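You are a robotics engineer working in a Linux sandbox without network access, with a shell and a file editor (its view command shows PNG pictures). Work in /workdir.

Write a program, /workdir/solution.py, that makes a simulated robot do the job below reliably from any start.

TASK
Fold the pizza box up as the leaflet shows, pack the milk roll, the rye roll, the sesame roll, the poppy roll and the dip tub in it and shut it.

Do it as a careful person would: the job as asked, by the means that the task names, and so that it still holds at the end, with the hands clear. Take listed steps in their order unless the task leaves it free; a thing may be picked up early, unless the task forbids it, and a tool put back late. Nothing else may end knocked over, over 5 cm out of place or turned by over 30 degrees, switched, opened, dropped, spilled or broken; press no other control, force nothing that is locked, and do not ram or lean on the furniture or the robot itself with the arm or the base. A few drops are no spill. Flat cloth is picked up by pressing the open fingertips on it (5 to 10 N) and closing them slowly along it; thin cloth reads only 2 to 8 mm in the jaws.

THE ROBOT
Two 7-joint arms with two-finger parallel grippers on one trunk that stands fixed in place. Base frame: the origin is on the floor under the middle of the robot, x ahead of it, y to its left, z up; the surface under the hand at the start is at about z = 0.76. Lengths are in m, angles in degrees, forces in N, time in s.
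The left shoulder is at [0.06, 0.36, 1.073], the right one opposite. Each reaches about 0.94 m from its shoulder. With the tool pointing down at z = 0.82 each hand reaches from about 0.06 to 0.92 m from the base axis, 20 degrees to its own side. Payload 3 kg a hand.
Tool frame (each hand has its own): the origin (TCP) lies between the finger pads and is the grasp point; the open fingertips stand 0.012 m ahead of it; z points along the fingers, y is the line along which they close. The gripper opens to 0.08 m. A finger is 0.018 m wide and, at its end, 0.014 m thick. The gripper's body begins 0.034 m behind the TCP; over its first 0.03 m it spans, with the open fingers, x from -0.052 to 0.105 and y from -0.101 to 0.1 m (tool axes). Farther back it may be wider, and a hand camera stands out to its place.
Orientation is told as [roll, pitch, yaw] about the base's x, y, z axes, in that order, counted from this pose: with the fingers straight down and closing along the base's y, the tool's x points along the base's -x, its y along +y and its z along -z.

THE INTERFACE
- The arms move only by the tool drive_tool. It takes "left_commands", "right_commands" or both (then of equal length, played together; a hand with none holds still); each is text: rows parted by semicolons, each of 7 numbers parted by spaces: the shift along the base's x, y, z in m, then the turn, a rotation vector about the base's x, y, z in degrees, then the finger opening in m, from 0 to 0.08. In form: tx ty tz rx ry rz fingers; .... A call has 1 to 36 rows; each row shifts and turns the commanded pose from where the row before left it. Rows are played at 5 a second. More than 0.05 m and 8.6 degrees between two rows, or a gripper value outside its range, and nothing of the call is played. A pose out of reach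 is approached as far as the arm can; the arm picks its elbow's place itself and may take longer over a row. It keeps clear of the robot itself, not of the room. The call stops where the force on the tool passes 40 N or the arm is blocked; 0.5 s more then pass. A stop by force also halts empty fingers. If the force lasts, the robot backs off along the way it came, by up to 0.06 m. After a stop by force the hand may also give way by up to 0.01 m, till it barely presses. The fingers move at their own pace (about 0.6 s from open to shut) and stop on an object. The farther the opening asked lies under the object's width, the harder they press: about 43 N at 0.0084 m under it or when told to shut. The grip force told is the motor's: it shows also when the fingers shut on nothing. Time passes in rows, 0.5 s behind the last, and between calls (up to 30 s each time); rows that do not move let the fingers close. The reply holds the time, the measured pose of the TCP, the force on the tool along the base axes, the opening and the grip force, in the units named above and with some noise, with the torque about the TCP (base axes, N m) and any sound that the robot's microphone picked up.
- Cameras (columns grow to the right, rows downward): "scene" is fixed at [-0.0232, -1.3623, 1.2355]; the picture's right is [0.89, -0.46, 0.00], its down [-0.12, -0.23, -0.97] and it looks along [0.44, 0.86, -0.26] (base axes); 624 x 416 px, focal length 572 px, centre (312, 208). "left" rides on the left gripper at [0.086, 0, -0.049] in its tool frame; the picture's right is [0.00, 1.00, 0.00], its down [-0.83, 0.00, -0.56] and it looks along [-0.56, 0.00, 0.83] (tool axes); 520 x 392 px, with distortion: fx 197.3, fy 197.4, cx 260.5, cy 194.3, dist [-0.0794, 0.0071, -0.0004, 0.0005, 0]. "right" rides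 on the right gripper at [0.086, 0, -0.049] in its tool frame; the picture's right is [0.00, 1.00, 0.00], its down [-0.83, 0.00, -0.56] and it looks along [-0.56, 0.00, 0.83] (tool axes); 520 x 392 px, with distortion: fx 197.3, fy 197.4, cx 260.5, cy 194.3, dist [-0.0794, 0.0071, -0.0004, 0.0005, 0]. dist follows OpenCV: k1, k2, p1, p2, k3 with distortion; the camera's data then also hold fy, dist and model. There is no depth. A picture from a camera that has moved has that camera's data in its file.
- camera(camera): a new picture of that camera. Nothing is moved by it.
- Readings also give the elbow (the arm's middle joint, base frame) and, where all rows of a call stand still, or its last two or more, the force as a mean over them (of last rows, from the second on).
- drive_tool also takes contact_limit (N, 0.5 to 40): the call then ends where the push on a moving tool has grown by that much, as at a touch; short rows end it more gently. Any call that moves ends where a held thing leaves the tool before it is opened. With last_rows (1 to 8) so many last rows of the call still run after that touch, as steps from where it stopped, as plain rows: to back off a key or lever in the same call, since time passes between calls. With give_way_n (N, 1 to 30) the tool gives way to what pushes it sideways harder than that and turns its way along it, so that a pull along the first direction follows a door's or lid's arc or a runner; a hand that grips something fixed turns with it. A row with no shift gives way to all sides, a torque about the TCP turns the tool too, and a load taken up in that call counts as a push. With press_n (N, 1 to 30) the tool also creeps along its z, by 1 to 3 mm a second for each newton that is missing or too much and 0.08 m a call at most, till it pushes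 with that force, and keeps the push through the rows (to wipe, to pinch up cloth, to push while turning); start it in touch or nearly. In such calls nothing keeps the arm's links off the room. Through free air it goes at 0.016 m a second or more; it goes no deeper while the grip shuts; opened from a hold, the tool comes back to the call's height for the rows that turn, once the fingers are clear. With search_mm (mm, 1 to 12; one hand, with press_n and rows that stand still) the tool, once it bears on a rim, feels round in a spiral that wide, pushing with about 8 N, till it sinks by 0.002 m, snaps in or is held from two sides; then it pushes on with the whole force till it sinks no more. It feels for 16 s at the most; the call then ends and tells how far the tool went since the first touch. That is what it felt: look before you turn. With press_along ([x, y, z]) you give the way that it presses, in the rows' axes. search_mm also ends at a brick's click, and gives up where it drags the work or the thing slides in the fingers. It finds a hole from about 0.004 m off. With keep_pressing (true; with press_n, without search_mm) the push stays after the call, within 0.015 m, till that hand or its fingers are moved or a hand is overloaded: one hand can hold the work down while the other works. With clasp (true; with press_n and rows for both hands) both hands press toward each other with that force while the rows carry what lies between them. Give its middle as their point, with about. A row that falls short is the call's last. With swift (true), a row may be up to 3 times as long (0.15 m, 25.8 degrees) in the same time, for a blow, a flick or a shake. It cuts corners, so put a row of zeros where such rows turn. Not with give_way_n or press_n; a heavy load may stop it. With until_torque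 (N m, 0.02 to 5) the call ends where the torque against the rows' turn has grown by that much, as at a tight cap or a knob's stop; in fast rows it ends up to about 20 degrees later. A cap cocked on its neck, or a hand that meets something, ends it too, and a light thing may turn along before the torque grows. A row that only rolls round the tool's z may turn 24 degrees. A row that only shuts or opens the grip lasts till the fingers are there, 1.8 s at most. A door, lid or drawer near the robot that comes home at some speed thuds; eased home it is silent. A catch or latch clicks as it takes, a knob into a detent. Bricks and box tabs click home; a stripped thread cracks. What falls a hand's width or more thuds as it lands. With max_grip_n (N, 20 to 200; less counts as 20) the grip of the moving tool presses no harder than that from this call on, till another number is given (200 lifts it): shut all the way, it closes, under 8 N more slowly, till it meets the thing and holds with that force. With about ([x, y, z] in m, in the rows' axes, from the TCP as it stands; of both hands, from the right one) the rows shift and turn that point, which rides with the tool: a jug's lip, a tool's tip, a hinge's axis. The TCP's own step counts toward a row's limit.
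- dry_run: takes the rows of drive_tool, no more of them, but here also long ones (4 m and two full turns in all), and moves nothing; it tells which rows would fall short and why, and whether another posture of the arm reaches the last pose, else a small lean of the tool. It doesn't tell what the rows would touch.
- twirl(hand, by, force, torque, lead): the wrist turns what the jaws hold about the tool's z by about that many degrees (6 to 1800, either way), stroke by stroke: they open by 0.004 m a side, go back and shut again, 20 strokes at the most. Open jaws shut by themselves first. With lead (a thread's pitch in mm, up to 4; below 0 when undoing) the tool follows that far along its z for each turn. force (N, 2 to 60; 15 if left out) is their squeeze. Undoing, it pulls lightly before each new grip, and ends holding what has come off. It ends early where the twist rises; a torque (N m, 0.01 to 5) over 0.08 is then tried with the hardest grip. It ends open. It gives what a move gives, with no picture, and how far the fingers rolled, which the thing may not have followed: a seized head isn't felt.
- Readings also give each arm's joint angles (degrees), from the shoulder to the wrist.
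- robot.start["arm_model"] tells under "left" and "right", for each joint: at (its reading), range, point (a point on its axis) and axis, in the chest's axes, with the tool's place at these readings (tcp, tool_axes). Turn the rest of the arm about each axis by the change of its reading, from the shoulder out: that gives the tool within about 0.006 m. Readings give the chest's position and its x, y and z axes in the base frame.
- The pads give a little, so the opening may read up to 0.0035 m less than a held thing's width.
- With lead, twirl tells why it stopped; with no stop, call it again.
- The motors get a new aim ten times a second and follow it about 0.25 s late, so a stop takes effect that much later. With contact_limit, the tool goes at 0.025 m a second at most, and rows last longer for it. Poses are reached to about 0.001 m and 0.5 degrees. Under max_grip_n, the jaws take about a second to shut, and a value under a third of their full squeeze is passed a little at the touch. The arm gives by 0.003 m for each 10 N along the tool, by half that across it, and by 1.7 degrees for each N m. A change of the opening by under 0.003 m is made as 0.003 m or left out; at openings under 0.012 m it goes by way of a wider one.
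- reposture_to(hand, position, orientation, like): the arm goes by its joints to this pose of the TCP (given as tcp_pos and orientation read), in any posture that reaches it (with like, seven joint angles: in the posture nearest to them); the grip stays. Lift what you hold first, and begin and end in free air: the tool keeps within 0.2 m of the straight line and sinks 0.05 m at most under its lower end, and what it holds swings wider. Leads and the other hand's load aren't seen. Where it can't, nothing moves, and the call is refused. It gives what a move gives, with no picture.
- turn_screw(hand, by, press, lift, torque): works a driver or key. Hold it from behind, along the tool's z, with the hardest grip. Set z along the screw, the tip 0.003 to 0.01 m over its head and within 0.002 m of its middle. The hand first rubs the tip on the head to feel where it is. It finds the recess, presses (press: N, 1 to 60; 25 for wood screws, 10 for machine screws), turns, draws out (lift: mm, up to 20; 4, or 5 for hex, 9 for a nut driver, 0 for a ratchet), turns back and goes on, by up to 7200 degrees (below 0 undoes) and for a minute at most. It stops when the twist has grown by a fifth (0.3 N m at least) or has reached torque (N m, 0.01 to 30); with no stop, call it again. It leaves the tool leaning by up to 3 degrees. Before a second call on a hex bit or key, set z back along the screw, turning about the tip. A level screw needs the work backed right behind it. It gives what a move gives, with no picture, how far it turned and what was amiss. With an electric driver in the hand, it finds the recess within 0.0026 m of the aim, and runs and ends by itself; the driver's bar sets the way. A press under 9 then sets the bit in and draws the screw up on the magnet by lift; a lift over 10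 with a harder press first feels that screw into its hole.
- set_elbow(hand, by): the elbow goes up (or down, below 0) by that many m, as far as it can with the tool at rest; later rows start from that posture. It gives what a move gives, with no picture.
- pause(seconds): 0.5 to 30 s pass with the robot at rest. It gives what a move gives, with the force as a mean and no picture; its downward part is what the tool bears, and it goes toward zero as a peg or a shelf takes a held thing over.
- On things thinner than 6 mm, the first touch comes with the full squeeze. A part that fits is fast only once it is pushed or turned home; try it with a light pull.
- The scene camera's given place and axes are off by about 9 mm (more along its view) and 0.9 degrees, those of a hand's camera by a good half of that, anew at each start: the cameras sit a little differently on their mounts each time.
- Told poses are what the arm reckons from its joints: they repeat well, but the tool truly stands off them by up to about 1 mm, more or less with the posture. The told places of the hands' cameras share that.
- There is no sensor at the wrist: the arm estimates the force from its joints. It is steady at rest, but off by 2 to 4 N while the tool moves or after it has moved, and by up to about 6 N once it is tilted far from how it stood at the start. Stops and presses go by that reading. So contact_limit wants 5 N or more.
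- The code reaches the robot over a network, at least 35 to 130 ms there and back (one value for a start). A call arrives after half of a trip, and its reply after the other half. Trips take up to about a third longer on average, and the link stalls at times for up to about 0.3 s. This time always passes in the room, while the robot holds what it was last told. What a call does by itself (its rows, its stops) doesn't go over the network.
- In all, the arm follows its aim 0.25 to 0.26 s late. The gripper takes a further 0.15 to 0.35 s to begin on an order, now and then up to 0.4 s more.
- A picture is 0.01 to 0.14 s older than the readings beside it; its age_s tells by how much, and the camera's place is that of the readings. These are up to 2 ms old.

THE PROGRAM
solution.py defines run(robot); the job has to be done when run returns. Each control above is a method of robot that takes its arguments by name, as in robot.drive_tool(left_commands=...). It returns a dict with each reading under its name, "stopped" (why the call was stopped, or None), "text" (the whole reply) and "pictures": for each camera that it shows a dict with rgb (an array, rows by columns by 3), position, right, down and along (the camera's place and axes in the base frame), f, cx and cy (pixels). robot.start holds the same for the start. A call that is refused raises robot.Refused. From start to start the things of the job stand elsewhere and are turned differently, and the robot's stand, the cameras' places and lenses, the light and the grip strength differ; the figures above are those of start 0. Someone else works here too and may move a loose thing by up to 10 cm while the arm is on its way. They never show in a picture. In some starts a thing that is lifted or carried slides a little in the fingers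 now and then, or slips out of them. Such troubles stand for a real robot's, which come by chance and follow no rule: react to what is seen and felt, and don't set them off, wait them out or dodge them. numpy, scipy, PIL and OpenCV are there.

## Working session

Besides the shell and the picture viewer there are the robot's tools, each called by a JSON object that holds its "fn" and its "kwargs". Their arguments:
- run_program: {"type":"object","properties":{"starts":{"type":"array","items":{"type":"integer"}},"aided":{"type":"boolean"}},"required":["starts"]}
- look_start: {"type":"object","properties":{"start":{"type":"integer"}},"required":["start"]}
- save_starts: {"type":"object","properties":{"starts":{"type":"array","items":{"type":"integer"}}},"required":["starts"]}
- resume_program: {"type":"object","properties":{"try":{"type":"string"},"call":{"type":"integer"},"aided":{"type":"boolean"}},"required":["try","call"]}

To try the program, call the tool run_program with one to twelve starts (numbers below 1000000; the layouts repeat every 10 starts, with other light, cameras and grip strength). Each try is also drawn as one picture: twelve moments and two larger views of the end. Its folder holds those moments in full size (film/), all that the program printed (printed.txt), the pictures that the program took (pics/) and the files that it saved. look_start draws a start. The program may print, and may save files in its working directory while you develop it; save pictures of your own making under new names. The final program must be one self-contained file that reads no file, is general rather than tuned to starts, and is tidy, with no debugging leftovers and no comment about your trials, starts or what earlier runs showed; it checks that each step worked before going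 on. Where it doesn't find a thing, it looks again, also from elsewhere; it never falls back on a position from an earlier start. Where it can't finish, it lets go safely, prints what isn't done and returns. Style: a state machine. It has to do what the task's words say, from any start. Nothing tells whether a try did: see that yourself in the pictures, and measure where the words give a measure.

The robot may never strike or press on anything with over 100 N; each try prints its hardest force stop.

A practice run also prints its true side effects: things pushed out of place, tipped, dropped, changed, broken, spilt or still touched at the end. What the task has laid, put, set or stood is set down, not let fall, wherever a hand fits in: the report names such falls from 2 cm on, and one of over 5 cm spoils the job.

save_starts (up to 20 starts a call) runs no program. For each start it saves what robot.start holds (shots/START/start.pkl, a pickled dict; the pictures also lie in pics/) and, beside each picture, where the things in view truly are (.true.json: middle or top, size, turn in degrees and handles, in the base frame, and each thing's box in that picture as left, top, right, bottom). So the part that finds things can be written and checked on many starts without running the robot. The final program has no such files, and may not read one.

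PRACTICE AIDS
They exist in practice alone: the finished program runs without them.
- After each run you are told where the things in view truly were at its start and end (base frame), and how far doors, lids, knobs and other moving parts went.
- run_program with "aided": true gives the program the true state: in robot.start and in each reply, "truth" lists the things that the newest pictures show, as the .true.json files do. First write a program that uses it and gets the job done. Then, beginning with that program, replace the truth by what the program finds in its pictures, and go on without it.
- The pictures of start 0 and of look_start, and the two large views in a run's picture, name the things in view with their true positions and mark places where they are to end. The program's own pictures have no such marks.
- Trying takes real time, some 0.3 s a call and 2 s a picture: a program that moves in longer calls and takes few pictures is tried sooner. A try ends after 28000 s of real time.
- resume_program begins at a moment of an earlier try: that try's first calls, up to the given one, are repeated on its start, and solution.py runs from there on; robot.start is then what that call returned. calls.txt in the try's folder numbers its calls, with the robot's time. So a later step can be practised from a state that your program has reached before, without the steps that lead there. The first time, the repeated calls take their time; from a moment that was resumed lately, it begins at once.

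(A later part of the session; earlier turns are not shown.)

```bash
cd /workdir && ls && cat mk.sh && wc -l fin/* dev/*.py && cat fin/a_geom.py fin/b_box.py
```

```text
cat.py
dev
fin
mk.sh
pics
runs
shots
show.sh
solution.py
start0
tmp
#!/bin/bash
cd /workdir; cat dev/lib1.py dev/model.py dev/steps*.py dev/${1:-r2}.py > solution.py; python -c "import solution"
  100 fin/a_geom.py
  105 fin/b_box.py
  177 fin/c_see.py
   22 dev/e1.py
   13 dev/e2.py
   32 dev/e3.py
   24 dev/e4.py
   27 dev/e5.py
   29 dev/e6.py
   33 dev/e7.py
   31 dev/e8.py
   53 dev/fake.py
   78 dev/kin.py
   84 dev/lib0.py
  117 dev/lib1.py
   55 dev/model.py
    8 dev/r1.py
    4 dev/r2.py
   63 dev/steps1.py
   44 dev/steps2.py
   72 dev/steps3.py
   63 dev/steps4.py
   14 dev/tl.py
 1248 total
"""Folds the pizza box, packs four rolls and the dip tub in it and shuts it."""
import cv2
import numpy as np
from scipy.optimize import least_squares
from scipy.spatial.transform import Rotation

LEFT, RIGHT = 'left', 'right'
HANDS = (LEFT, RIGHT)
TABLE_Z = 0.76
TIP = 0.012
TOOL_DOWN = np.diag([-1.0, 1.0, -1.0])


class Failed(Exception):
    """A step cannot be finished."""


# ---------------------------------------------------------------- geometry

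def vec(*a):
    return np.array(a, float)


def sin(degrees):
    return np.sin(np.radians(degrees))


def cos(degrees):
    return np.cos(np.radians(degrees))


def unit(a):
    return a / np.maximum(np.linalg.norm(a, axis=-1, keepdims=True), 1e-12)


def turn(axis, degrees):
    return Rotation.from_rotvec(np.radians(degrees) * unit(vec(*axis))).as_matrix()


def wrap(degrees, near=0.0):
    return (degrees - near + 180) % 360 - 180 + near


class Pose:
    """A hand: its TCP, its lean from upright, its yaw (not wrapped) and its opening."""

    def __init__(self, p, lean, yaw, width):
        self.p, self.lean, self.yaw, self.width = vec(*p), lean, yaw, width
        self.axes = lean @ turn((0, 0, 1), yaw) @ TOOL_DOWN

    @staticmethod
    def from_axes(p, axes, near, width):
        back = -axes[:, 2]
        hinge = np.cross((0, 0, 1), back)
        lean = turn(hinge, np.degrees(np.arctan2(np.linalg.norm(hinge), back[2])))
        flat = lean.T @ axes @ TOOL_DOWN
        return Pose(p, lean, wrap(np.degrees(np.arctan2(flat[1, 0], flat[0, 0])), near), width)

    def moved(self, shift):
        return Pose(self.p + shift, self.lean, self.yaw, self.width)

    def raised(self, dz):
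        return self.moved(vec(0, 0, dz))

    def opened(self, width):
        return Pose(self.p, self.lean, self.yaw, width)

    def toward(self, other, share):
        swing = Rotation.from_matrix(other.lean @ self.lean.T).as_rotvec()
        return Pose(self.p + share * (other.p - self.p), Rotation.from_rotvec(share * swing).as_matrix() @ self.lean,
                    self.yaw + share * (other.yaw - self.yaw), other.width)


class Frame:
    """A frame on the table. In the box's frame +y is the front and +x the side far from the robot at first."""

    def __init__(self, x, y, angle):
        self.x, self.y, self.angle = x, y, angle
        self.origin, self.axes = vec(x, y, TABLE_Z), turn((0, 0, 1), angle)

    def world(self, points):
        return self.origin + np.asarray(points, float) @ self.axes.T

    def local(self, points):
        return (np.asarray(points, float) - self.origin) @ self.axes

    def way(self, *direction):
        return self.axes @ vec(*direction)

    def toward(self, other, share):
        return Frame(*((1 - share) * vec(self.x, self.y, self.angle) + share * vec(other.x, other.y, other.angle)))

    def pose(self, at, yaw, lean_x=0.0, lean_y=0.0, width=0.0, on=(0, 0, 0)):
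        """The point `on` (tool axes, from between the fingertips) lies at `at`; the wrist leans toward +x and +y."""
        lean = self.axes @ turn((1, 0, 0), -lean_y) @ turn((0, 1, 0), lean_x) @ self.axes.T
        pose = Pose(self.world(at), lean, self.angle + yaw, width)
        return pose.moved(-pose.axes @ (vec(*on) + vec(0, 0, TIP)))


BASE = Frame(0.0, 0.0, 0.0)


# ---------------------------------------------------------------- the box

CARD = 0.003
HALF_X, HALF_Y, WALL = 0.0915, 0.0965, 0.053
NEAR, FAR = -1, 1
FRONT, BACK = 1, -1


def both_ways(*half):
    return list(half) + [(u, -v) for u, v in half[::-1]]


def cut_blank():
    """Panel: parent, hinge point and direction away from the hinge (in the parent), outline (away from, along the hinge)."""
    cut = {'base': (None, None, None, both_ways((-HALF_Y, HALF_X), (HALF_Y, HALF_X))),
           'front wall': ('base', (HALF_Y, 0), (1, 0), both_ways((0, 0.089), (0.054, 0.089))),
           'wall top': ('front wall', (0.054, 0), (1, 0), both_ways((0, 0.089), (0.007, 0.089))),
           'inner wall': ('wall top', (0.007, 0), (1, 0), both_ways((0, 0.089), (0.0525, 0.089))),
           'back wall': ('base', (-HALF_Y, 0), (-1, 0), both_ways((0, 0.089), (WALL, 0.089))),
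           'lid': ('back wall', (WALL, 0), (1, 0), both_ways((0, 0.088), (0.1835, 0.088))),
           'flap': ('lid', (0.1835, 0), (1, 0), both_ways((0, 0.086), (0.046, 0.072)))}
    ear = ((0, 0.002), (0.058, 0.002), (0.058, 0.040), (0.046, 0.0515), (0, 0.0515))
    wing = ((0, 0.004), (0.02, 0.013), (0.036, 0.034), (0.045, 0.065), (0.045, 0.165), (0, 0.18))
    for side in (NEAR, FAR):
        cut['side', side] = ('base', (0, side * HALF_X), (0, side), both_ways((0, 0.093), (WALL, 0.093)))
        cut['wing', side] = ('lid', (0, -side * 0.088), (0, -side), [(u, side * v) for u, v in wing])
        for end in (FRONT, BACK):
            way = -side * end
            cut['ear', side, end] = (('side', side), (0, way * 0.093), (0, way), [(u, -way * v) for u, v in ear])
    return cut


CUT = cut_blank()


class Panel:
    """A panel in the box's frame: u leads away from its hinge, v along it, n is its inner face's normal."""

    def __init__(self, origin, u, v, n, outline):
        self.origin, self.u, self.v, self.n, self.outline = origin, u, v, n, np.array(outline, float)

    def at(self, u, v=0.0, n=0.0):
        return self.origin + np.multiply.outer(u, self.u) + np.multiply.outer(v, self.v) + n * self.n

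    def covers(self, points):
        u, v = (points - self.origin) @ self.u, (points - self.origin) @ self.v
        corners = self.outline
        edges = np.roll(corners, -1, 0) - corners
        sides = edges[:, 0] * (v[:, None] - corners[:, 1]) - edges[:, 1] * (u[:, None] - corners[:, 0])
        return (sides >= 0).all(1) | (sides <= 0).all(1)

    def crosses(self, eye, points):
        """Whether the rays from the eye through the points meet the panel."""
        rays = points - eye
        reach = (self.origin - eye) @ self.n / (rays @ self.n + 1e-12)
        return (reach > 0) & self.covers(eye + reach[:, None] * rays)


def fold(angles):
    """All panels, with the creases at these angles."""
    panels = {'base': Panel(vec(0, 0, CARD / 2), vec(0, 1, 0), vec(1, 0, 0), vec(0, 0, 1), CUT['base'][3])}
    for name, (parent, hinge, away, outline) in CUT.items():
        if parent:
            p, c, s = panels[parent], cos(angles.get(name, 0.0)), sin(angles.get(name, 0.0))
            u, v = away[0] * p.u + away[1] * p.v, away[0] * p.v - away[1] * p.u
            panels[name] = Panel(p.at(*hinge), c * u + s * p.n, v, c * p.n - s * u, outline)
    return panels


def edge_samples(outline, spacing=0.007):
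    """Rows of u, v and the outward direction, all round an outline."""
    corners, rows = np.array(outline, float), []
    for a, b in zip(corners, np.roll(corners, -1, 0)):
        count = max(1, round(np.linalg.norm(b - a) / spacing))
        out = unit(vec(b[1] - a[1], a[0] - b[0]))
        out *= np.sign(out @ (a - corners.mean(0)))
        rows += [(*(a + (b - a) * (i + 0.5) / count), *out) for i in range(count)]
    return np.array(rows)


EDGES = {name: edge_samples(cut[3]) for name, cut in CUT.items()}
EDGE_OWNERS = np.concatenate([[i] * len(rows) for i, rows in enumerate(EDGES.values())])


def edge_points(panels):
    return np.vstack([panels[name].at(rows[:, 0], rows[:, 1]) for name, rows in EDGES.items()])


def finger_points(width=0.0, fingers=(-1, 1)):
    """Points on the fingers' surface, in tool axes from between the fingertips."""
    ring = ((-1, 0), (0, 0), (1, 0), (-1, 0.5), (1, 0.5), (-1, 1), (-0.5, 1), (0, 1), (0.5, 1), (1, 1))
    return np.array([(a * np.interp(d, (0, 0.046), (0.009, 0.0105)),
                      finger * (width / 2 + b * np.interp(d, (0, 0.036), (0.014, 0.0264))), -d)
                     for d in np.linspace(0, 0.046, 47) for finger in fingers for a, b in ring])


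def against(frame, panel, at, yaw, lean_x=0.0, lean_y=0.0, gap=0.0, width=0.0, fingers=(-1, 1), way=None):
    """Fingertips at `at`, moved along `way` (else outward) till the fingers just touch the panel's outer face."""
    way = -panel.n if way is None else vec(*way)
    points = at + finger_points(width, fingers) @ BASE.pose(at, yaw, lean_x, lean_y).axes.T
    depth = ((points - panel.origin) @ panel.n + CARD / 2) / -(way @ panel.n)
    over = panel.covers(points + depth[:, None] * way)
    return frame.pose(at + ((depth[over] if over.any() else depth).max() + gap) * way, yaw, lean_x, lean_y, width)
```

```bash
cd /workdir && cat fin/c_see.py
```

```text
# ---------------------------------------------------------------- seeing

def robot_spheres(readings):
    """Spheres (x, y, z, radius) that cover both hands and forearms."""
    spheres = []
    for hand in HANDS:
        tcp, half = vec(*readings[hand + '_tcp_pos']), readings[hand + '_gripper_width'] / 2
        axes = Rotation.from_euler('xyz', readings[hand + '_orientation'], degrees=True).as_matrix() @ TOOL_DOWN
        parts = [((0, y, -0.062), 0.036) for y in np.linspace(-0.085, 0.085, 9)]
        parts += [((0, side * (half + y), z), r) for side in (-1, 1)
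                  for y, z, r in ((0.006, 0.004, 0.017), (0.009, -0.01, 0.018), (0.013, -0.026, 0.021))]
        parts += [((0, 0, z), 0.055) for z in (-0.11, -0.15, -0.2)] + [((0.088, 0, -0.062), 0.03)]
        spheres += [(*(tcp + axes @ at), radius) for at, radius in parts]
        wrist, elbow = tcp - 0.21 * axes[:, 2], vec(*readings[hand + '_elbow'])
        spheres += [(*(wrist + share * (elbow - wrist)), 0.085) for share in np.linspace(0.15, 1, 7)]
    return np.array(spheres)


class View:
    """A hand camera's picture. `mount` corrects the camera's told place (shift, turn) in its own axes."""

    def __init__(self, hand, picture, spheres, mount):
        self.hand, self.picture, self.mount = hand, picture, mount
        self.told = np.array([picture['right'], picture['down'], picture['along']], float)
        self.rgb = picture['rgb'].astype(np.float32) + 4
        self.warmth = np.log(self.rgb[..., 0] / self.rgb[..., 2])
        self.spheres = spheres[np.linalg.norm(spheres[:, :3] - picture['position'], axis=1) > spheres[:, 3] + 0.01]
        light = self.rgb[:len(self.rgb) * 2 // 3, :, 2]
        white = light > np.percentile(light, 88)
        self.white = np.median(self.warmth[:len(light)][white]) if white.any() else 0.0

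    def eye(self, mount=None):
        mount = self.mount if mount is None else mount
        return self.picture['position'] + mount[:3] @ self.told, Rotation.from_rotvec(mount[3:]).as_matrix().T @ self.told

    def project(self, points, mount=None):
        place, axes = self.eye(mount)
        seen, lens = (points - place) @ axes.T, self.picture
        x, y = (seen[..., i] / np.maximum(seen[..., 2], 1e-3) for i in (0, 1))
        k1, k2, p1, p2, k3 = lens.get('dist', (0, 0, 0, 0, 0))
        r2 = np.minimum(x * x + y * y, 4.0)
        gain = 1 + r2 * (k1 + r2 * (k2 + r2 * k3))
        x, y = (x * gain + 2 * p1 * x * y + p2 * (r2 + 2 * x * x) * (r2 < 4),
                y * gain + 2 * p2 * x * y + p1 * (r2 + 2 * y * y) * (r2 < 4))
        return np.stack([lens['f'] * x + lens['cx'], lens.get('fy', lens['f']) * y + lens['cy']], -1)

    def shows(self, points, margin=6):
        """Whether the points lie in the picture and are not hidden by the robot."""
        place, axes = self.eye()
        pixels, (rows, columns) = self.project(points), self.warmth.shape
        inside = (pixels > margin).all(-1) & (pixels < vec(columns, rows) - margin).all(-1)
        rays, centres = unit(points - place), self.spheres[:, :3] - place
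        along = rays @ centres.T
        hidden = (along > 0) & ((centres ** 2).sum(1) - along ** 2 < self.spheres[:, 3] ** 2)
        return inside & (rays @ axes[2] > 0.4) & ~hidden.any(-1)

    @staticmethod
    def sample(image, pixels):
        flat = pixels.reshape(-1, pixels.shape[-2], 2).astype(np.float32)
        values = cv2.remap(image, flat[..., 0], flat[..., 1], cv2.INTER_LINEAR, borderMode=cv2.BORDER_REPLICATE)
        return values.reshape(pixels.shape[:-1] + image.shape[2:])


def silhouette(view, frame, angles):
    """The edge samples that outline the box in a view: their numbers, places and outward directions (box frame)."""
    panels, eye = fold(angles), frame.local(view.eye()[0])
    points = edge_points(panels)
    flat = np.vstack([np.outer(rows[:, 2], panels[name].u) + np.outer(rows[:, 3], panels[name].v)
                      for name, rows in EDGES.items()])
    normals = np.array([panels[name].n for name in EDGES])[EDGE_OWNERS]
    out = unit(np.cross(points - eye, np.cross(flat, normals)))
    out *= np.where((out * flat).sum(1) < 0, -1, 1)[:, None]
    lips = out * (CARD / 2 * np.abs((out * normals).sum(1)))[:, None]
    free = view.shows(frame.world(points))
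    for step in (0.0008, 0.005):
        for panel in panels.values():
            free &= ~panel.crosses(eye, points + lips + step * out)
    return np.flatnonzero(free), lips[free], out[free], points[free]


def find_edges(view, frame, angles, reach):
    """Where card meets table near the box's outline: sample numbers, lips, pixels, normals, and which were found."""
    numbers, lips, out, points = silhouette(view, frame, angles)
    if not len(numbers):
        return numbers, lips, np.zeros((0, 2)), np.zeros((0, 2)), np.zeros(0, bool)
    along = np.cross(out, unit(points - frame.local(view.eye()[0])))
    pixels = view.project(frame.world(points + lips))
    tangents = unit(view.project(frame.world(points + lips + 0.001 * along)) - pixels)
    normals = tangents[:, ::-1] * (1, -1)
    normals *= np.sign(((view.project(frame.world(points + lips + 0.001 * out)) - pixels) * normals).sum(1))[:, None]
    steps = np.arange(-reach - 3, reach + 3.1, 0.5)
    line = pixels[:, None] + steps[:, None] * normals[:, None]
    rgb = np.mean([view.sample(view.rgb, line + side * tangents[:, None]) for side in (-1.2, 0, 1.2)], 0)
    warmth = np.log(rgb[..., 0] / rgb[..., 2]) - view.white
    inner = sum(warmth[:, i:i - 12] for i in range(4)) / 4
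    outer = sum(warmth[:, i:len(steps) - 12 + i] for i in range(9, 13)) / 4
    drop = np.where((outer < 0.33) & (inner > 0.36), inner - outer, 0)
    best, each = np.argmax(drop * (1 - 0.3 * np.abs(steps[6:-6]) / reach), 1), np.arange(len(numbers))
    high, low = inner[each, best], outer[each, best]
    window = warmth[each[:, None], best[:, None] + np.arange(13)]
    share = np.clip((window - low[:, None]) / np.maximum(high - low, 0.05)[:, None], 0, 1)
    offset = steps[best] + 0.5 * (share.sum(1) - 0.5)
    return numbers, lips, pixels + offset[:, None] * normals, normals, drop[each, best] > 0.27


def fit_box(views, frame, angles, creases=(), calibrate=False, reaches=(9, 5, 3)):
    """Fits the box's place and these creases (and the cameras' mounts) to the outline in the views."""
    mounts = {view.hand: view.mount for view in views} if calibrate else {}
    prior = np.concatenate([[frame.x, frame.y, frame.angle], [angles.get(name, 0.0) for name in creases], *mounts.values()])
    spread = np.concatenate([[0.02, 0.02, 8], [15] * len(creases), *[[0.005] * 3 + [0.01] * 3] * len(mounts)])

    def unpack(z):
        values = prior + spread * z
        return (Frame(*values[:3]), {**angles, **dict(zip(creases, values[3:]))},
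                dict(zip(mounts, values[3 + len(creases):].reshape(-1, 6))))

    def misfit(z):
        place, bends, trial = unpack(z)
        points = edge_points(fold(bends))
        errors = [((view.project(place.world(points[numbers] + lips), trial.get(view.hand)) - pixels) * normals).sum(1)[found]
                  for view, (numbers, lips, pixels, normals, found) in zip(views, edges)]
        return np.concatenate([*errors, z])

    z = np.zeros(len(prior))
    for reach in reaches:
        edges = [find_edges(view, *unpack(z)[:2], reach) for view in views]
        z = least_squares(misfit, z, loss='cauchy', f_scale=reach / 5, diff_step=None, max_nfev=12).x
        for hand, mount in unpack(z)[2].items():
            mounts[hand][:] = mount
    return unpack(z)[:2]


def agreement(views, frame, angles, names=None):
    """How many outline samples (of these panels) the views confirm, and how many they could."""
    wanted = [i for i, name in enumerate(EDGES) if names is None or name in names]
    confirmed = total = 0
    for view in views:
        numbers, lips, pixels, normals, found = find_edges(view, frame, angles, 3)
        expected = view.project(frame.world(edge_points(fold(angles))[numbers] + lips))
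        mine = np.isin(EDGE_OWNERS[numbers], wanted)
        confirmed += int((found & mine & (np.linalg.norm(pixels - expected, axis=1) < 1.6)).sum())
        total += int(mine.sum())
    return confirmed, total


def search_box(views, frame, angles, shift, swing):
    """The place within `shift` and `swing` of a frame where the box's outline parts card from table best."""
    grid = np.arange(-shift, shift + 1e-6, 0.012)
    places = np.stack(np.meshgrid(frame.x + grid, frame.y + grid, [TABLE_Z]), -1).reshape(-1, 1, 3).astype(np.float32)
    turns = frame.angle + np.arange(-swing, swing + 1e-6, 4.0)
    scores = np.zeros((len(turns), len(places)))
    for view in views:
        bright = view.rgb[..., 0] > 0.45 * np.percentile(view.rgb[..., 0], 80)
        warm = view.warmth - view.white > 0.35
        colour = cv2.GaussianBlur(bright * np.where(warm, 1, -1).astype(np.float32), (0, 0), 2)
        colour[[0, -1]], colour[:, [0, -1]] = 0, 0
        if any(angles.values()):
            _, _, out, points = silhouette(view, frame, angles)
        else:
            points, out = flat_outline()
        keep = slice(0, None, max(1, len(points) // 60))
        for i, angle in enumerate(turns if len(points) else ()):
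            inner, outer = (view.sample(colour, view.project(places + (points + step * out)[keep] @ turn((0, 0, 1), angle).T))
                            for step in (-0.012, 0.012))
            scores[i] += np.minimum(inner, -outer).sum(1)
    i, k = np.unravel_index(scores.argmax(), scores.shape)
    return Frame(float(places[k, 0, 0]), float(places[k, 0, 1]), wrap(turns[i]))


def flat_outline():
    panels = fold({})
    points = edge_points(panels)
    out = np.vstack([np.outer(rows[:, 2], panels[name].u) + np.outer(rows[:, 3], panels[name].v) for name, rows in EDGES.items()])
    free = ~np.any([panel.covers(points + 0.012 * out) for panel in panels.values()], 0)
    return points[free], out[free]
```

```bash
cd /workdir && cat dev/lib1.py dev/model.py dev/steps1.py
```

```text
import pickle
import numpy as np, cv2
from scipy.spatial.transform import Rotation as Rot

L, R_ = 'left', 'right'
R0 = np.diag([-1.0, 1.0, -1.0])
V = lambda *a: np.array(a, float)
sin = lambda a: np.sin(np.radians(a))
cos = lambda a: np.cos(np.radians(a))
def rpy(r, p, y): return Rot.from_euler('xyz', [r, p, y], degrees=True).as_matrix() @ R0
def rot(axis, deg):
    a = np.array(axis, float); return Rot.from_rotvec(a / np.linalg.norm(a) * np.radians(deg)).as_matrix()

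class Frame:
    def __init__(s, x, y, th, z=0.76): s.o = V(x, y, z); s.th = th; s.M = rot((0, 0, 1), th)
    def p(s, v): return s.o + s.M @ np.array(v, float)
    def inv(s, p): return s.M.T @ (np.array(p) - s.o)
    def __repr__(s): return '(%.4f, %.4f, %.1f)' % (s.o[0], s.o[1], s.th)
    def pose(s, at, yaw, lx=0, ly=0, w=None, on=(0, 0, 0)):
        """the point `on` (tool axes, from the middle of the fingertips) lies at `at`; the hand's top leans lx toward +x, ly toward +y"""
        yaw_ = s.th + yaw
        lean = s.M @ rot((1, 0, 0), -ly) @ rot((0, 1, 0), lx) @ s.M.T
        R = lean @ rpy(0, 0, yaw_)
        return Pose(s.p(at) - R @ (V(*on) + V(0, 0, 0.012)), lean, yaw_, w)

class Pose:
    def __init__(s, p, lean, yaw, w): s.p, s.lean, s.yaw, s.w = np.array(p, float), lean, yaw, w
    @property
    def R(s): return s.lean @ rpy(0, 0, s.yaw)
    def moved(s, d, w=None): return Pose(s.p + np.array(d), s.lean, s.yaw, s.w if w is None else w)
    def toward(s, o, t):
        rv = Rot.from_matrix(o.lean @ s.lean.T).as_rotvec()
        return Pose(s.p + (o.p - s.p) * t, Rot.from_rotvec(rv * t).as_matrix() @ s.lean, s.yaw + (o.yaw - s.yaw) * t, o.w)

class Bot:
    def __init__(s, robot):
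        s.r = robot; s.last = robot.start if 'left_tcp_pos' in robot.start else robot.pause(seconds=0.5)
        s.cmd = {}
        for h in (L, R_):
            w = min(0.08, s.last[h + '_gripper_width'])
            s.cmd[h] = s.measured(h, 0.0 if w < 0.002 else w)
    def measured(s, h, w=None):
        R = rpy(*s.last[h + '_orientation']); z = -R[:, 2]; ax = np.cross((0, 0, 1), z); n = np.linalg.norm(ax)
        lean = rot(ax, np.degrees(np.arctan2(n, z[2]))) if n > 1e-9 else np.eye(3)
        Q = lean.T @ R @ R0; yaw = np.degrees(np.arctan2(Q[1, 0], Q[0, 0]))
        mid = -90 if h == L else 80
        return Pose(s.last[h + '_tcp_pos'], lean, (yaw - mid + 180) % 360 - 180 + mid, s.cmd[h].w if w is None else w)
    def sync(s, h): s.cmd[h] = s.measured(h)
    def force(s, h): return np.array(s.last[h + '_contact_force'])
    def move(s, ways, step=0.04, turn=8, quiet=False, **kw):
        """ways: list of {hand: Pose}"""
        hands = sorted({h for way in ways for h in way}); rows = {h: [] for h in hands}
        for way in ways:
            a = {h: s.cmd[h] for h in hands}; b = {h: way.get(h, a[h]) for h in hands}; n = 1
            for h in hands:
                if b[h].w is None: b[h] = b[h].moved(0, a[h].w)
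                ang = abs(b[h].yaw - a[h].yaw) + np.degrees(Rot.from_matrix(b[h].lean @ a[h].lean.T).magnitude())
                n = max(n, int(np.ceil(max(np.linalg.norm(b[h].p - a[h].p) / step, ang / turn) - 1e-6)))
            for h in hands:
                for i in range(1, n + 1):
                    q = a[h].toward(b[h], i / n); c = s.cmd[h]
                    rows[h].append([*(q.p - c.p), *Rot.from_matrix(q.R @ c.R.T).as_rotvec(degrees=True), q.w]); s.cmd[h] = q
        for i in range(0, len(rows[hands[0]]), 36):
            s.last = s.r.drive_tool(**{h + '_commands': '; '.join(' '.join('%.5f' % x for x in r) for r in v[i:i + 36]) for h, v in rows.items()}, **kw)
            if s.last['stopped']:
                if 'contact_limit' not in kw: print('STOPPED', s.last['stopped'][:130])
                for h in hands: s.sync(h)
                return False
            if 'out of reach' in s.last['text']: raise RuntimeError([l[:300] for l in s.last['text'].split('\n') if 'out of reach' in l])
        for h in hands:
            e = np.linalg.norm(s.measured(h).p - s.cmd[h].p)
            if e > 0.008 and not quiet and 'press_n' not in kw: print('OFF', h, round(e * 1000), s.last[h + '_joint angles'], s.force(h), [l[:200] for l in s.last['text'].split('\n') if 'short' in l or 'clear' in l or 'reach' in l])
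        for l in s.last['text'].split('\n'):
            if 'ound' in l or 'hear' in l: print('SOUND', l[:150])
        return True
    def go(s, h, *poses, **kw): return s.move([{h: q} for q in poses], **kw)
    def up(s, h, z, w=None):
        c = s.cmd[h]; return c.moved((0, 0, max(0, z - c.p[2])), w)
    def over(s, h, pose, z=0.88, **kw):
        """travel at height z to above the pose, and come down to it"""
        top = pose.moved((0, 0, max(0, z - pose.p[2])))
        return s.go(h, s.up(h, z), top, pose, **kw)
    def press(s, h, n, way=(0, 0, -1), k=3500.0, limit=0.03):
        """push on along `way` till the force is about n; the push stays"""
        way = np.array(way, float); gone = 0.0
        for _ in range(8):
            f = -s.force(h) @ way
            if f > n - 2 or gone >= limit: break
            d = min((n - f) / k, 0.005); gone += d
            if not s.go(h, s.cmd[h].moved(way * d), step=0.003, quiet=True): break
        return -s.force(h) @ way
    def hold(s, h, pose, n=24):
        s.over(h, pose.moved((0, 0, 0.012))); s.go(h, pose.moved((0, 0, -0.003)), step=0.004, quiet=True); s.press(h, n, limit=0.012)
    def tidy(s, h, pose):
        """to the pose by the joints, in the plain posture with the elbow up"""
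        m = 1 if h == L else -1; az = -m * np.degrees(np.arctan2(pose.p[1] - m * 0.36, pose.p[0] - 0.06))
        e = Rot.from_matrix(pose.R @ R0).as_euler('xyz', degrees=True)
        s.last = s.r.reposture_to(hand=h, position=[float(x) for x in pose.p], orientation=[float(x) for x in e], like=[float(x) for x in (az - 15, 20, 15, 130, 0, 40, az + m * pose.yaw)])
        s.sync(h); print('tidy', h, s.last[h + '_joint angles'], s.last['stopped'], np.round(s.cmd[h].p - pose.p, 4), round(s.cmd[h].yaw - pose.yaw, 1))
    def release(s, h, dz=0.02):
        s.go(h, s.cmd[h].moved((0, 0, dz + 0.008)), step=0.01, quiet=True); s.sync(h)

def truth(r): return {t['name'].replace('pizza box ', ''): t for t in r.get('truth', [])}
PIV = {'right side': (-.0915, 0), 'left side': (.0915, 0), 'front wall': (0, .0965), 'back wall': (0, -.0965)}
def look(b, tag='', cams=('scene',)):
    T = {}
    for c in cams: T.update(truth(b.r.camera(camera=c)))
    t = T.get('pizza box') or getattr(b, 'box', None) or {'yaw': 180, 'centre': [0.55, -0.1], 'tilt': -1}; b.box = t; th = (t['yaw'] % 360) - 180
    A = [(0, 0)] + [PIV[k] for k in PIV if k in T]; B = [t['centre'][:2]] + [T[k]['pivot'][:2] for k in PIV if k in T]
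    A, B = np.array(A, float), np.array(B); a, c = A - A.mean(0), B - B.mean(0)
    if len(A) > 2: th = 0.4 * th + 0.6 * np.degrees(np.arctan2((a[:, 0] * c[:, 1] - a[:, 1] * c[:, 0]).sum(), (a * c).sum()))
    o = B.mean(0) - rot((0, 0, 1), th)[:2, :2] @ A.mean(0); F = Frame(o[0], o[1], th)
    b.ang = {**getattr(b, 'ang', {}), **{k: t['now'] for k, t in T.items() if 'now' in t}}
    short = lambda k: ''.join(x[0] for x in k.split()) if ' ' in k else k
    print(tag, 't%.0f' % b.last['time_s'], F, 'tilt', t['tilt'], ' '.join('%s=%.0f' % (short(k), t['now']) for k, t in T.items() if 'now' in t and abs(t['now']) > 1.5), 'FL', np.round(b.force(L)).astype(int), 'FR', np.round(b.force(R_)).astype(int))
    return F
def joints(b): print('  J', b.last['left_joint angles'], b.last['right_joint angles'])

# panel: parent, hinge point (along, across the parent), direction away from the hinge, outline (away from, along the hinge)
def _sym(*pts): return list(pts) + [(u, -v) for u, v in pts[::-1]]
CARD = 0.003
PANELS = {}
for s, side in ((-1, 'right'), (1, 'left')):
    PANELS[side + ' side'] = ('base', (0, s * 0.0915), (0, s), _sym((0, 0.093), (0.053, 0.093)))
    for e, end in ((1, 'front'), (-1, 'back')):
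        g = -s * e
        PANELS[f'{side} {end} ear'] = (side + ' side', (0, g * 0.093), (0, g), [(u, -g * v) for u, v in ((0, 0.002), (0.058, 0.002), (0.058, 0.040), (0.046, 0.0515), (0, 0.0515))])
PANELS['front wall'] = ('base', (0.0965, 0), (1, 0), _sym((0, 0.089), (0.054, 0.089)))
PANELS['wall top'] = ('front wall', (0.054, 0), (1, 0), _sym((0, 0.089), (0.007, 0.089)))
PANELS['inner wall'] = ('wall top', (0.007, 0), (1, 0), _sym((0, 0.089), (0.0525, 0.089)))
PANELS['back wall'] = ('base', (-0.0965, 0), (-1, 0), _sym((0, 0.089), (0.053, 0.089)))
PANELS['lid'] = ('back wall', (0.053, 0), (1, 0), _sym((0, 0.088), (0.1835, 0.088)))
PANELS['lid flap'] = ('lid', (0.1835, 0), (1, 0), _sym((0, 0.086), (0.046, 0.072)))
for s, side in ((-1, 'right'), (1, 'left')):
    PANELS[side + ' lid wing'] = ('lid', (0, -s * 0.088), (0, -s), [(u, s * v) for u, v in ((0, 0.004), (0.02, 0.013), (0.036, 0.034), (0.045, 0.065), (0.045, 0.165), (0, 0.18))])

class Panel:
    """o: hinge point; u: away from the hinge; v: along the hinge; n: normal of the inner face"""
    def __init__(s, o, u, v, n, outline): s.o, s.u, s.v, s.n, s.outline = o, u, v, n, np.array(outline, float)
    def at(s, u, v=0, n=0): return s.o + u * s.u + v * s.v + n * s.n
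    def covers(s, X):
        q = np.stack([(X - s.o) @ s.u, (X - s.o) @ s.v], -1); a = s.outline; d = np.roll(a, -1, 0) - a
        c = d[:, 0] * (q[:, None, 1] - a[:, 1]) - d[:, 1] * (q[:, None, 0] - a[:, 0])
        return (c >= 0).all(1) | (c <= 0).all(1)
def panels(ang):
    P = {'base': Panel(V(0, 0, CARD / 2), V(0, 1, 0), V(1, 0, 0), V(0, 0, 1), _sym((-0.0965, 0.0915), (0.0965, 0.0915)))}
    for k, (parent, (a, c), (du, dv), outline) in PANELS.items():
        q = P[parent]; t = ang.get(k, 0.0); u = du * q.u + dv * q.v; v = du * q.v - dv * q.u
        P[k] = Panel(q.at(a, c), cos(t) * u + sin(t) * q.n, v, cos(t) * q.n - sin(t) * u, outline)
    return P
def finger_points(w=0.0, sides=(-1, 1)):
    """points on the fingers' surface, in tool axes from the middle of the fingertips"""
    out = []
    for d in np.linspace(0, 0.046, 47):
        x = np.interp(d, (0, 0.046), (0.009, 0.0105)); y = np.interp(d, (0, 0.036), (0.014, 0.0264))
        for g in sides:
            out += [(a * x, g * (w / 2 + c * y), -d) for a, c in ((-1, 0), (0, 0), (1, 0), (-1, .5), (1, .5), (-1, 1), (-.5, 1), (0, 1), (.5, 1), (1, 1))]
    return np.array(out)
SHUT = finger_points()
def against(F, panel, at, yaw, lx=0, ly=0, gap=0.0, w=0.0, pts=SHUT, way=None):
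    """fingertips at `at`, moved along `way` (the panel's outward normal) till the fingers just touch its outer face"""
    way = -panel.n if way is None else np.array(way, float)
    R = Frame(0, 0, 0).pose((0, 0, 0), yaw, lx, ly).R; X = at + pts @ R.T
    t = ((X - panel.o) @ panel.n + CARD / 2) / -(way @ panel.n); inside = panel.covers(X + t[:, None] * way)
    return F.pose(at + ((t[inside] if inside.any() else t).max() + gap) * way, yaw, lx, ly, w)
def beside(F, panel, u, v, out, dip, yaw, lx=0, ly=0, gap=0.0, w=0.0, pts=SHUT):
    """fingertips `dip` under the panel's free edge at (u, v), moved along `out` till the fingers just touch it"""
    E = panel.at(u, v, -CARD / 2); at = E - V(0, 0, dip); out = np.array(out, float)
    X = at + pts @ Frame(0, 0, 0).pose((0, 0, 0), yaw, lx, ly).R.T; X = X[X[:, 2] < E[2] + 0.0005]
    slope = (panel.u @ out) / max(panel.u[2], 0.05)
    t = ((E - X) @ out - (E[2] - X[:, 2]).clip(0) * slope).max()
    return F.pose(at + (t + gap) * out, yaw, lx, ly, w)

HX, WALL = 0.0915, 0.053
ALL = ('scene', L, R_)
def under(F, y, hinge_x, length, a, lean=45, up=0.014):
    """left finger, leaning toward the robot, under a panel that rises from hinge_x toward -x"""
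    d = V(-cos(a), 0, sin(a)); n = V(-sin(a), 0, -cos(a))
    edge = V(hinge_x, y, 0.0015) + length * d + 0.0015 * n
    at = edge - up * (V(-sin(lean), 0, cos(lean)) if a < 90 - lean else d)
    return F.pose(at, -180, lx=-lean, w=0.0, on=(0.009, 0, 0))
def place(b, F, edge):
    W = Frame(edge + 0.052, F.o[1], 0)
    b.move([{L: Frame(0.42, 0.12, 0).pose((0, 0, 0.25), -180, w=0.0), R_: F.pose((0.165, -0.075, 0.2), 180, w=0.08)}])
    b.go(R_, F.pose((0.165, -0.075, 0.01), 180)); b.go(R_, F.pose((0.165, -0.075, 0.001), 180), step=0.003)
    b.go(R_, F.pose((0.1535, -0.075, 0.001), 180), W.pose((0.1535, -0.075, 0.001), 180), step=0.006)
    b.go(R_, W.pose((0.16, -0.075, 0.002), 180), W.pose((0.16, -0.075, 0.03), 180), step=0.01)
    return look(b, 'placed')
def tilt(b, F):
    b.hold(R_, F.pose((HX + 0.028, -0.035, 0.003), 180, lx=8, w=0.08))
    u = lambda a: under(F, 0.06, HX, 2 * HX + WALL, a)
    b.over(L, u(0).moved(F.M @ V(-0.025, 0, 0))); b.go(L, u(0).moved(F.M @ V(-0.004, 0, 0)), step=0.01)
    b.go(L, *[u(a) for a in np.linspace(0, 62, 16)]); look(b, 'tilted')
    b.go(L, *[u(a) for a in np.linspace(62, 30, 6)])
    b.release(R_); b.go(R_, b.cmd[R_].moved(F.M @ V(0.02, 0, 0.05)))
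    b.go(L, *[u(a) for a in np.linspace(30, 0, 12)], u(0).moved(F.M @ V(-0.005, 0, 0)))
    return look(b, 'down')
def side(b, F, h, name, a0, n=29):
    s = -1 if h == L else 1
    def at(a, gap=0.0):
        p = panels({name: a})[name]
        lean = np.interp(a, (90, 140), (45, 25)) if h == L else 20
        if h == R_ and a < 90: return against(F, p, p.at(WALL, 0.06) - V(0, 0, 0.013), 180, lx=lean, gap=gap, way=(1, 0, 0))
        return against(F, p, p.at(np.interp(a, (90, 140), (0.04, 0.047)), 0.06), s * 180, lx=s * lean, gap=gap)
    b.go(h, at(a0).moved(F.M @ V(s * 0.015, 0, 0.02))); b.go(h, at(a0).moved(F.M @ V(s * 0.015, 0, 0)), step=0.01)
    b.go(h, *[at(a) for a in np.linspace(a0, 146, 26)])
    b.press(h, n, F.M @ V(-s * sin(20), 0, -cos(20))); look(b, name + ' pressed'); joints(b)
    b.go(h, *[at(a) for a in np.linspace(146, 68, 10)], quiet=True); b.go(h, b.up(h, 0.88))
def sides(b, F):
    b.hold(R_, F.pose((0.005, -0.1, 0.003), 180, w=0.08))
    side(b, F, L, 'right side', 0)
    b.go(L, F.pose((-0.1, 0.17, 0.14), -180, w=0.08))
    b.release(R_); b.go(R_, b.up(R_, 0.88), F.pose((0.175, -0.06, 0.11), 180, lx=20, w=0.0))
    F = look(b, 'near done')
    b.hold(L, F.pose((-0.005, 0.1, 0.003), 0, w=0.08))
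    side(b, F, R_, 'left side', b.ang['left side'])
    return look(b, 'far done')
def ear(b, F, h, s, e, yaw1, top=160):
    """yaw1: the hand's yaw when the ear lies flat on the side"""
    name = ('right' if s < 0 else 'left') + ' side'; a = b.ang[name]
    C = V(s * (HX + 0.035 * cos(a)), e * 0.093, 0.022); xi, eta = V(-s, 0, 0), V(0, e, 0)
    def at(c, gap=0.0, open_=0.0):
        r = np.interp(c, (0, 120), (0.038, 0.045)); k = -cos(c / 2) * xi + sin(c / 2) * eta
        w = 2 * (r * cos(c / 2) + 0.0015 * sin(c / 2)); t = r * sin(c / 2) - 0.0015 * cos(c / 2)
        return F.pose(C - k * (t - 0.009 - gap), yaw1 - s * e * (90 - c / 2), w=min(0.08, w + open_))
    b.over(h, at(-30, 0.012))
    b.go(h, *[at(c) for c in np.linspace(-30, top, 26)], at(top), at(top)); look(b, 'ear over', ('scene', h))
    b.go(h, *[at(c, 0, 0.008) for c in np.linspace(top, 80, 8)], at(75, 0.005, 0.02), at(75, 0.005, 0.02)); b.go(h, b.up(h, 0.88)); look(b, 'ear rel', ('scene', h))
def ears(b, F):
    ear(b, F, R_, 1, -1, 90); ear(b, F, R_, -1, -1, 90)
    b.release(L); b.go(L, b.up(L, 0.88), F.pose((-0.05, 0.17, 0.12), -90, w=0.0))
    F = look(b, 'back ears')
    b.hold(R_, F.pose((0, -0.112, 0.003), 180, w=0.08))
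    ear(b, F, L, 1, 1, -90); ear(b, F, L, -1, 1, -90)
    return look(b, 'front ears', ALL)
```

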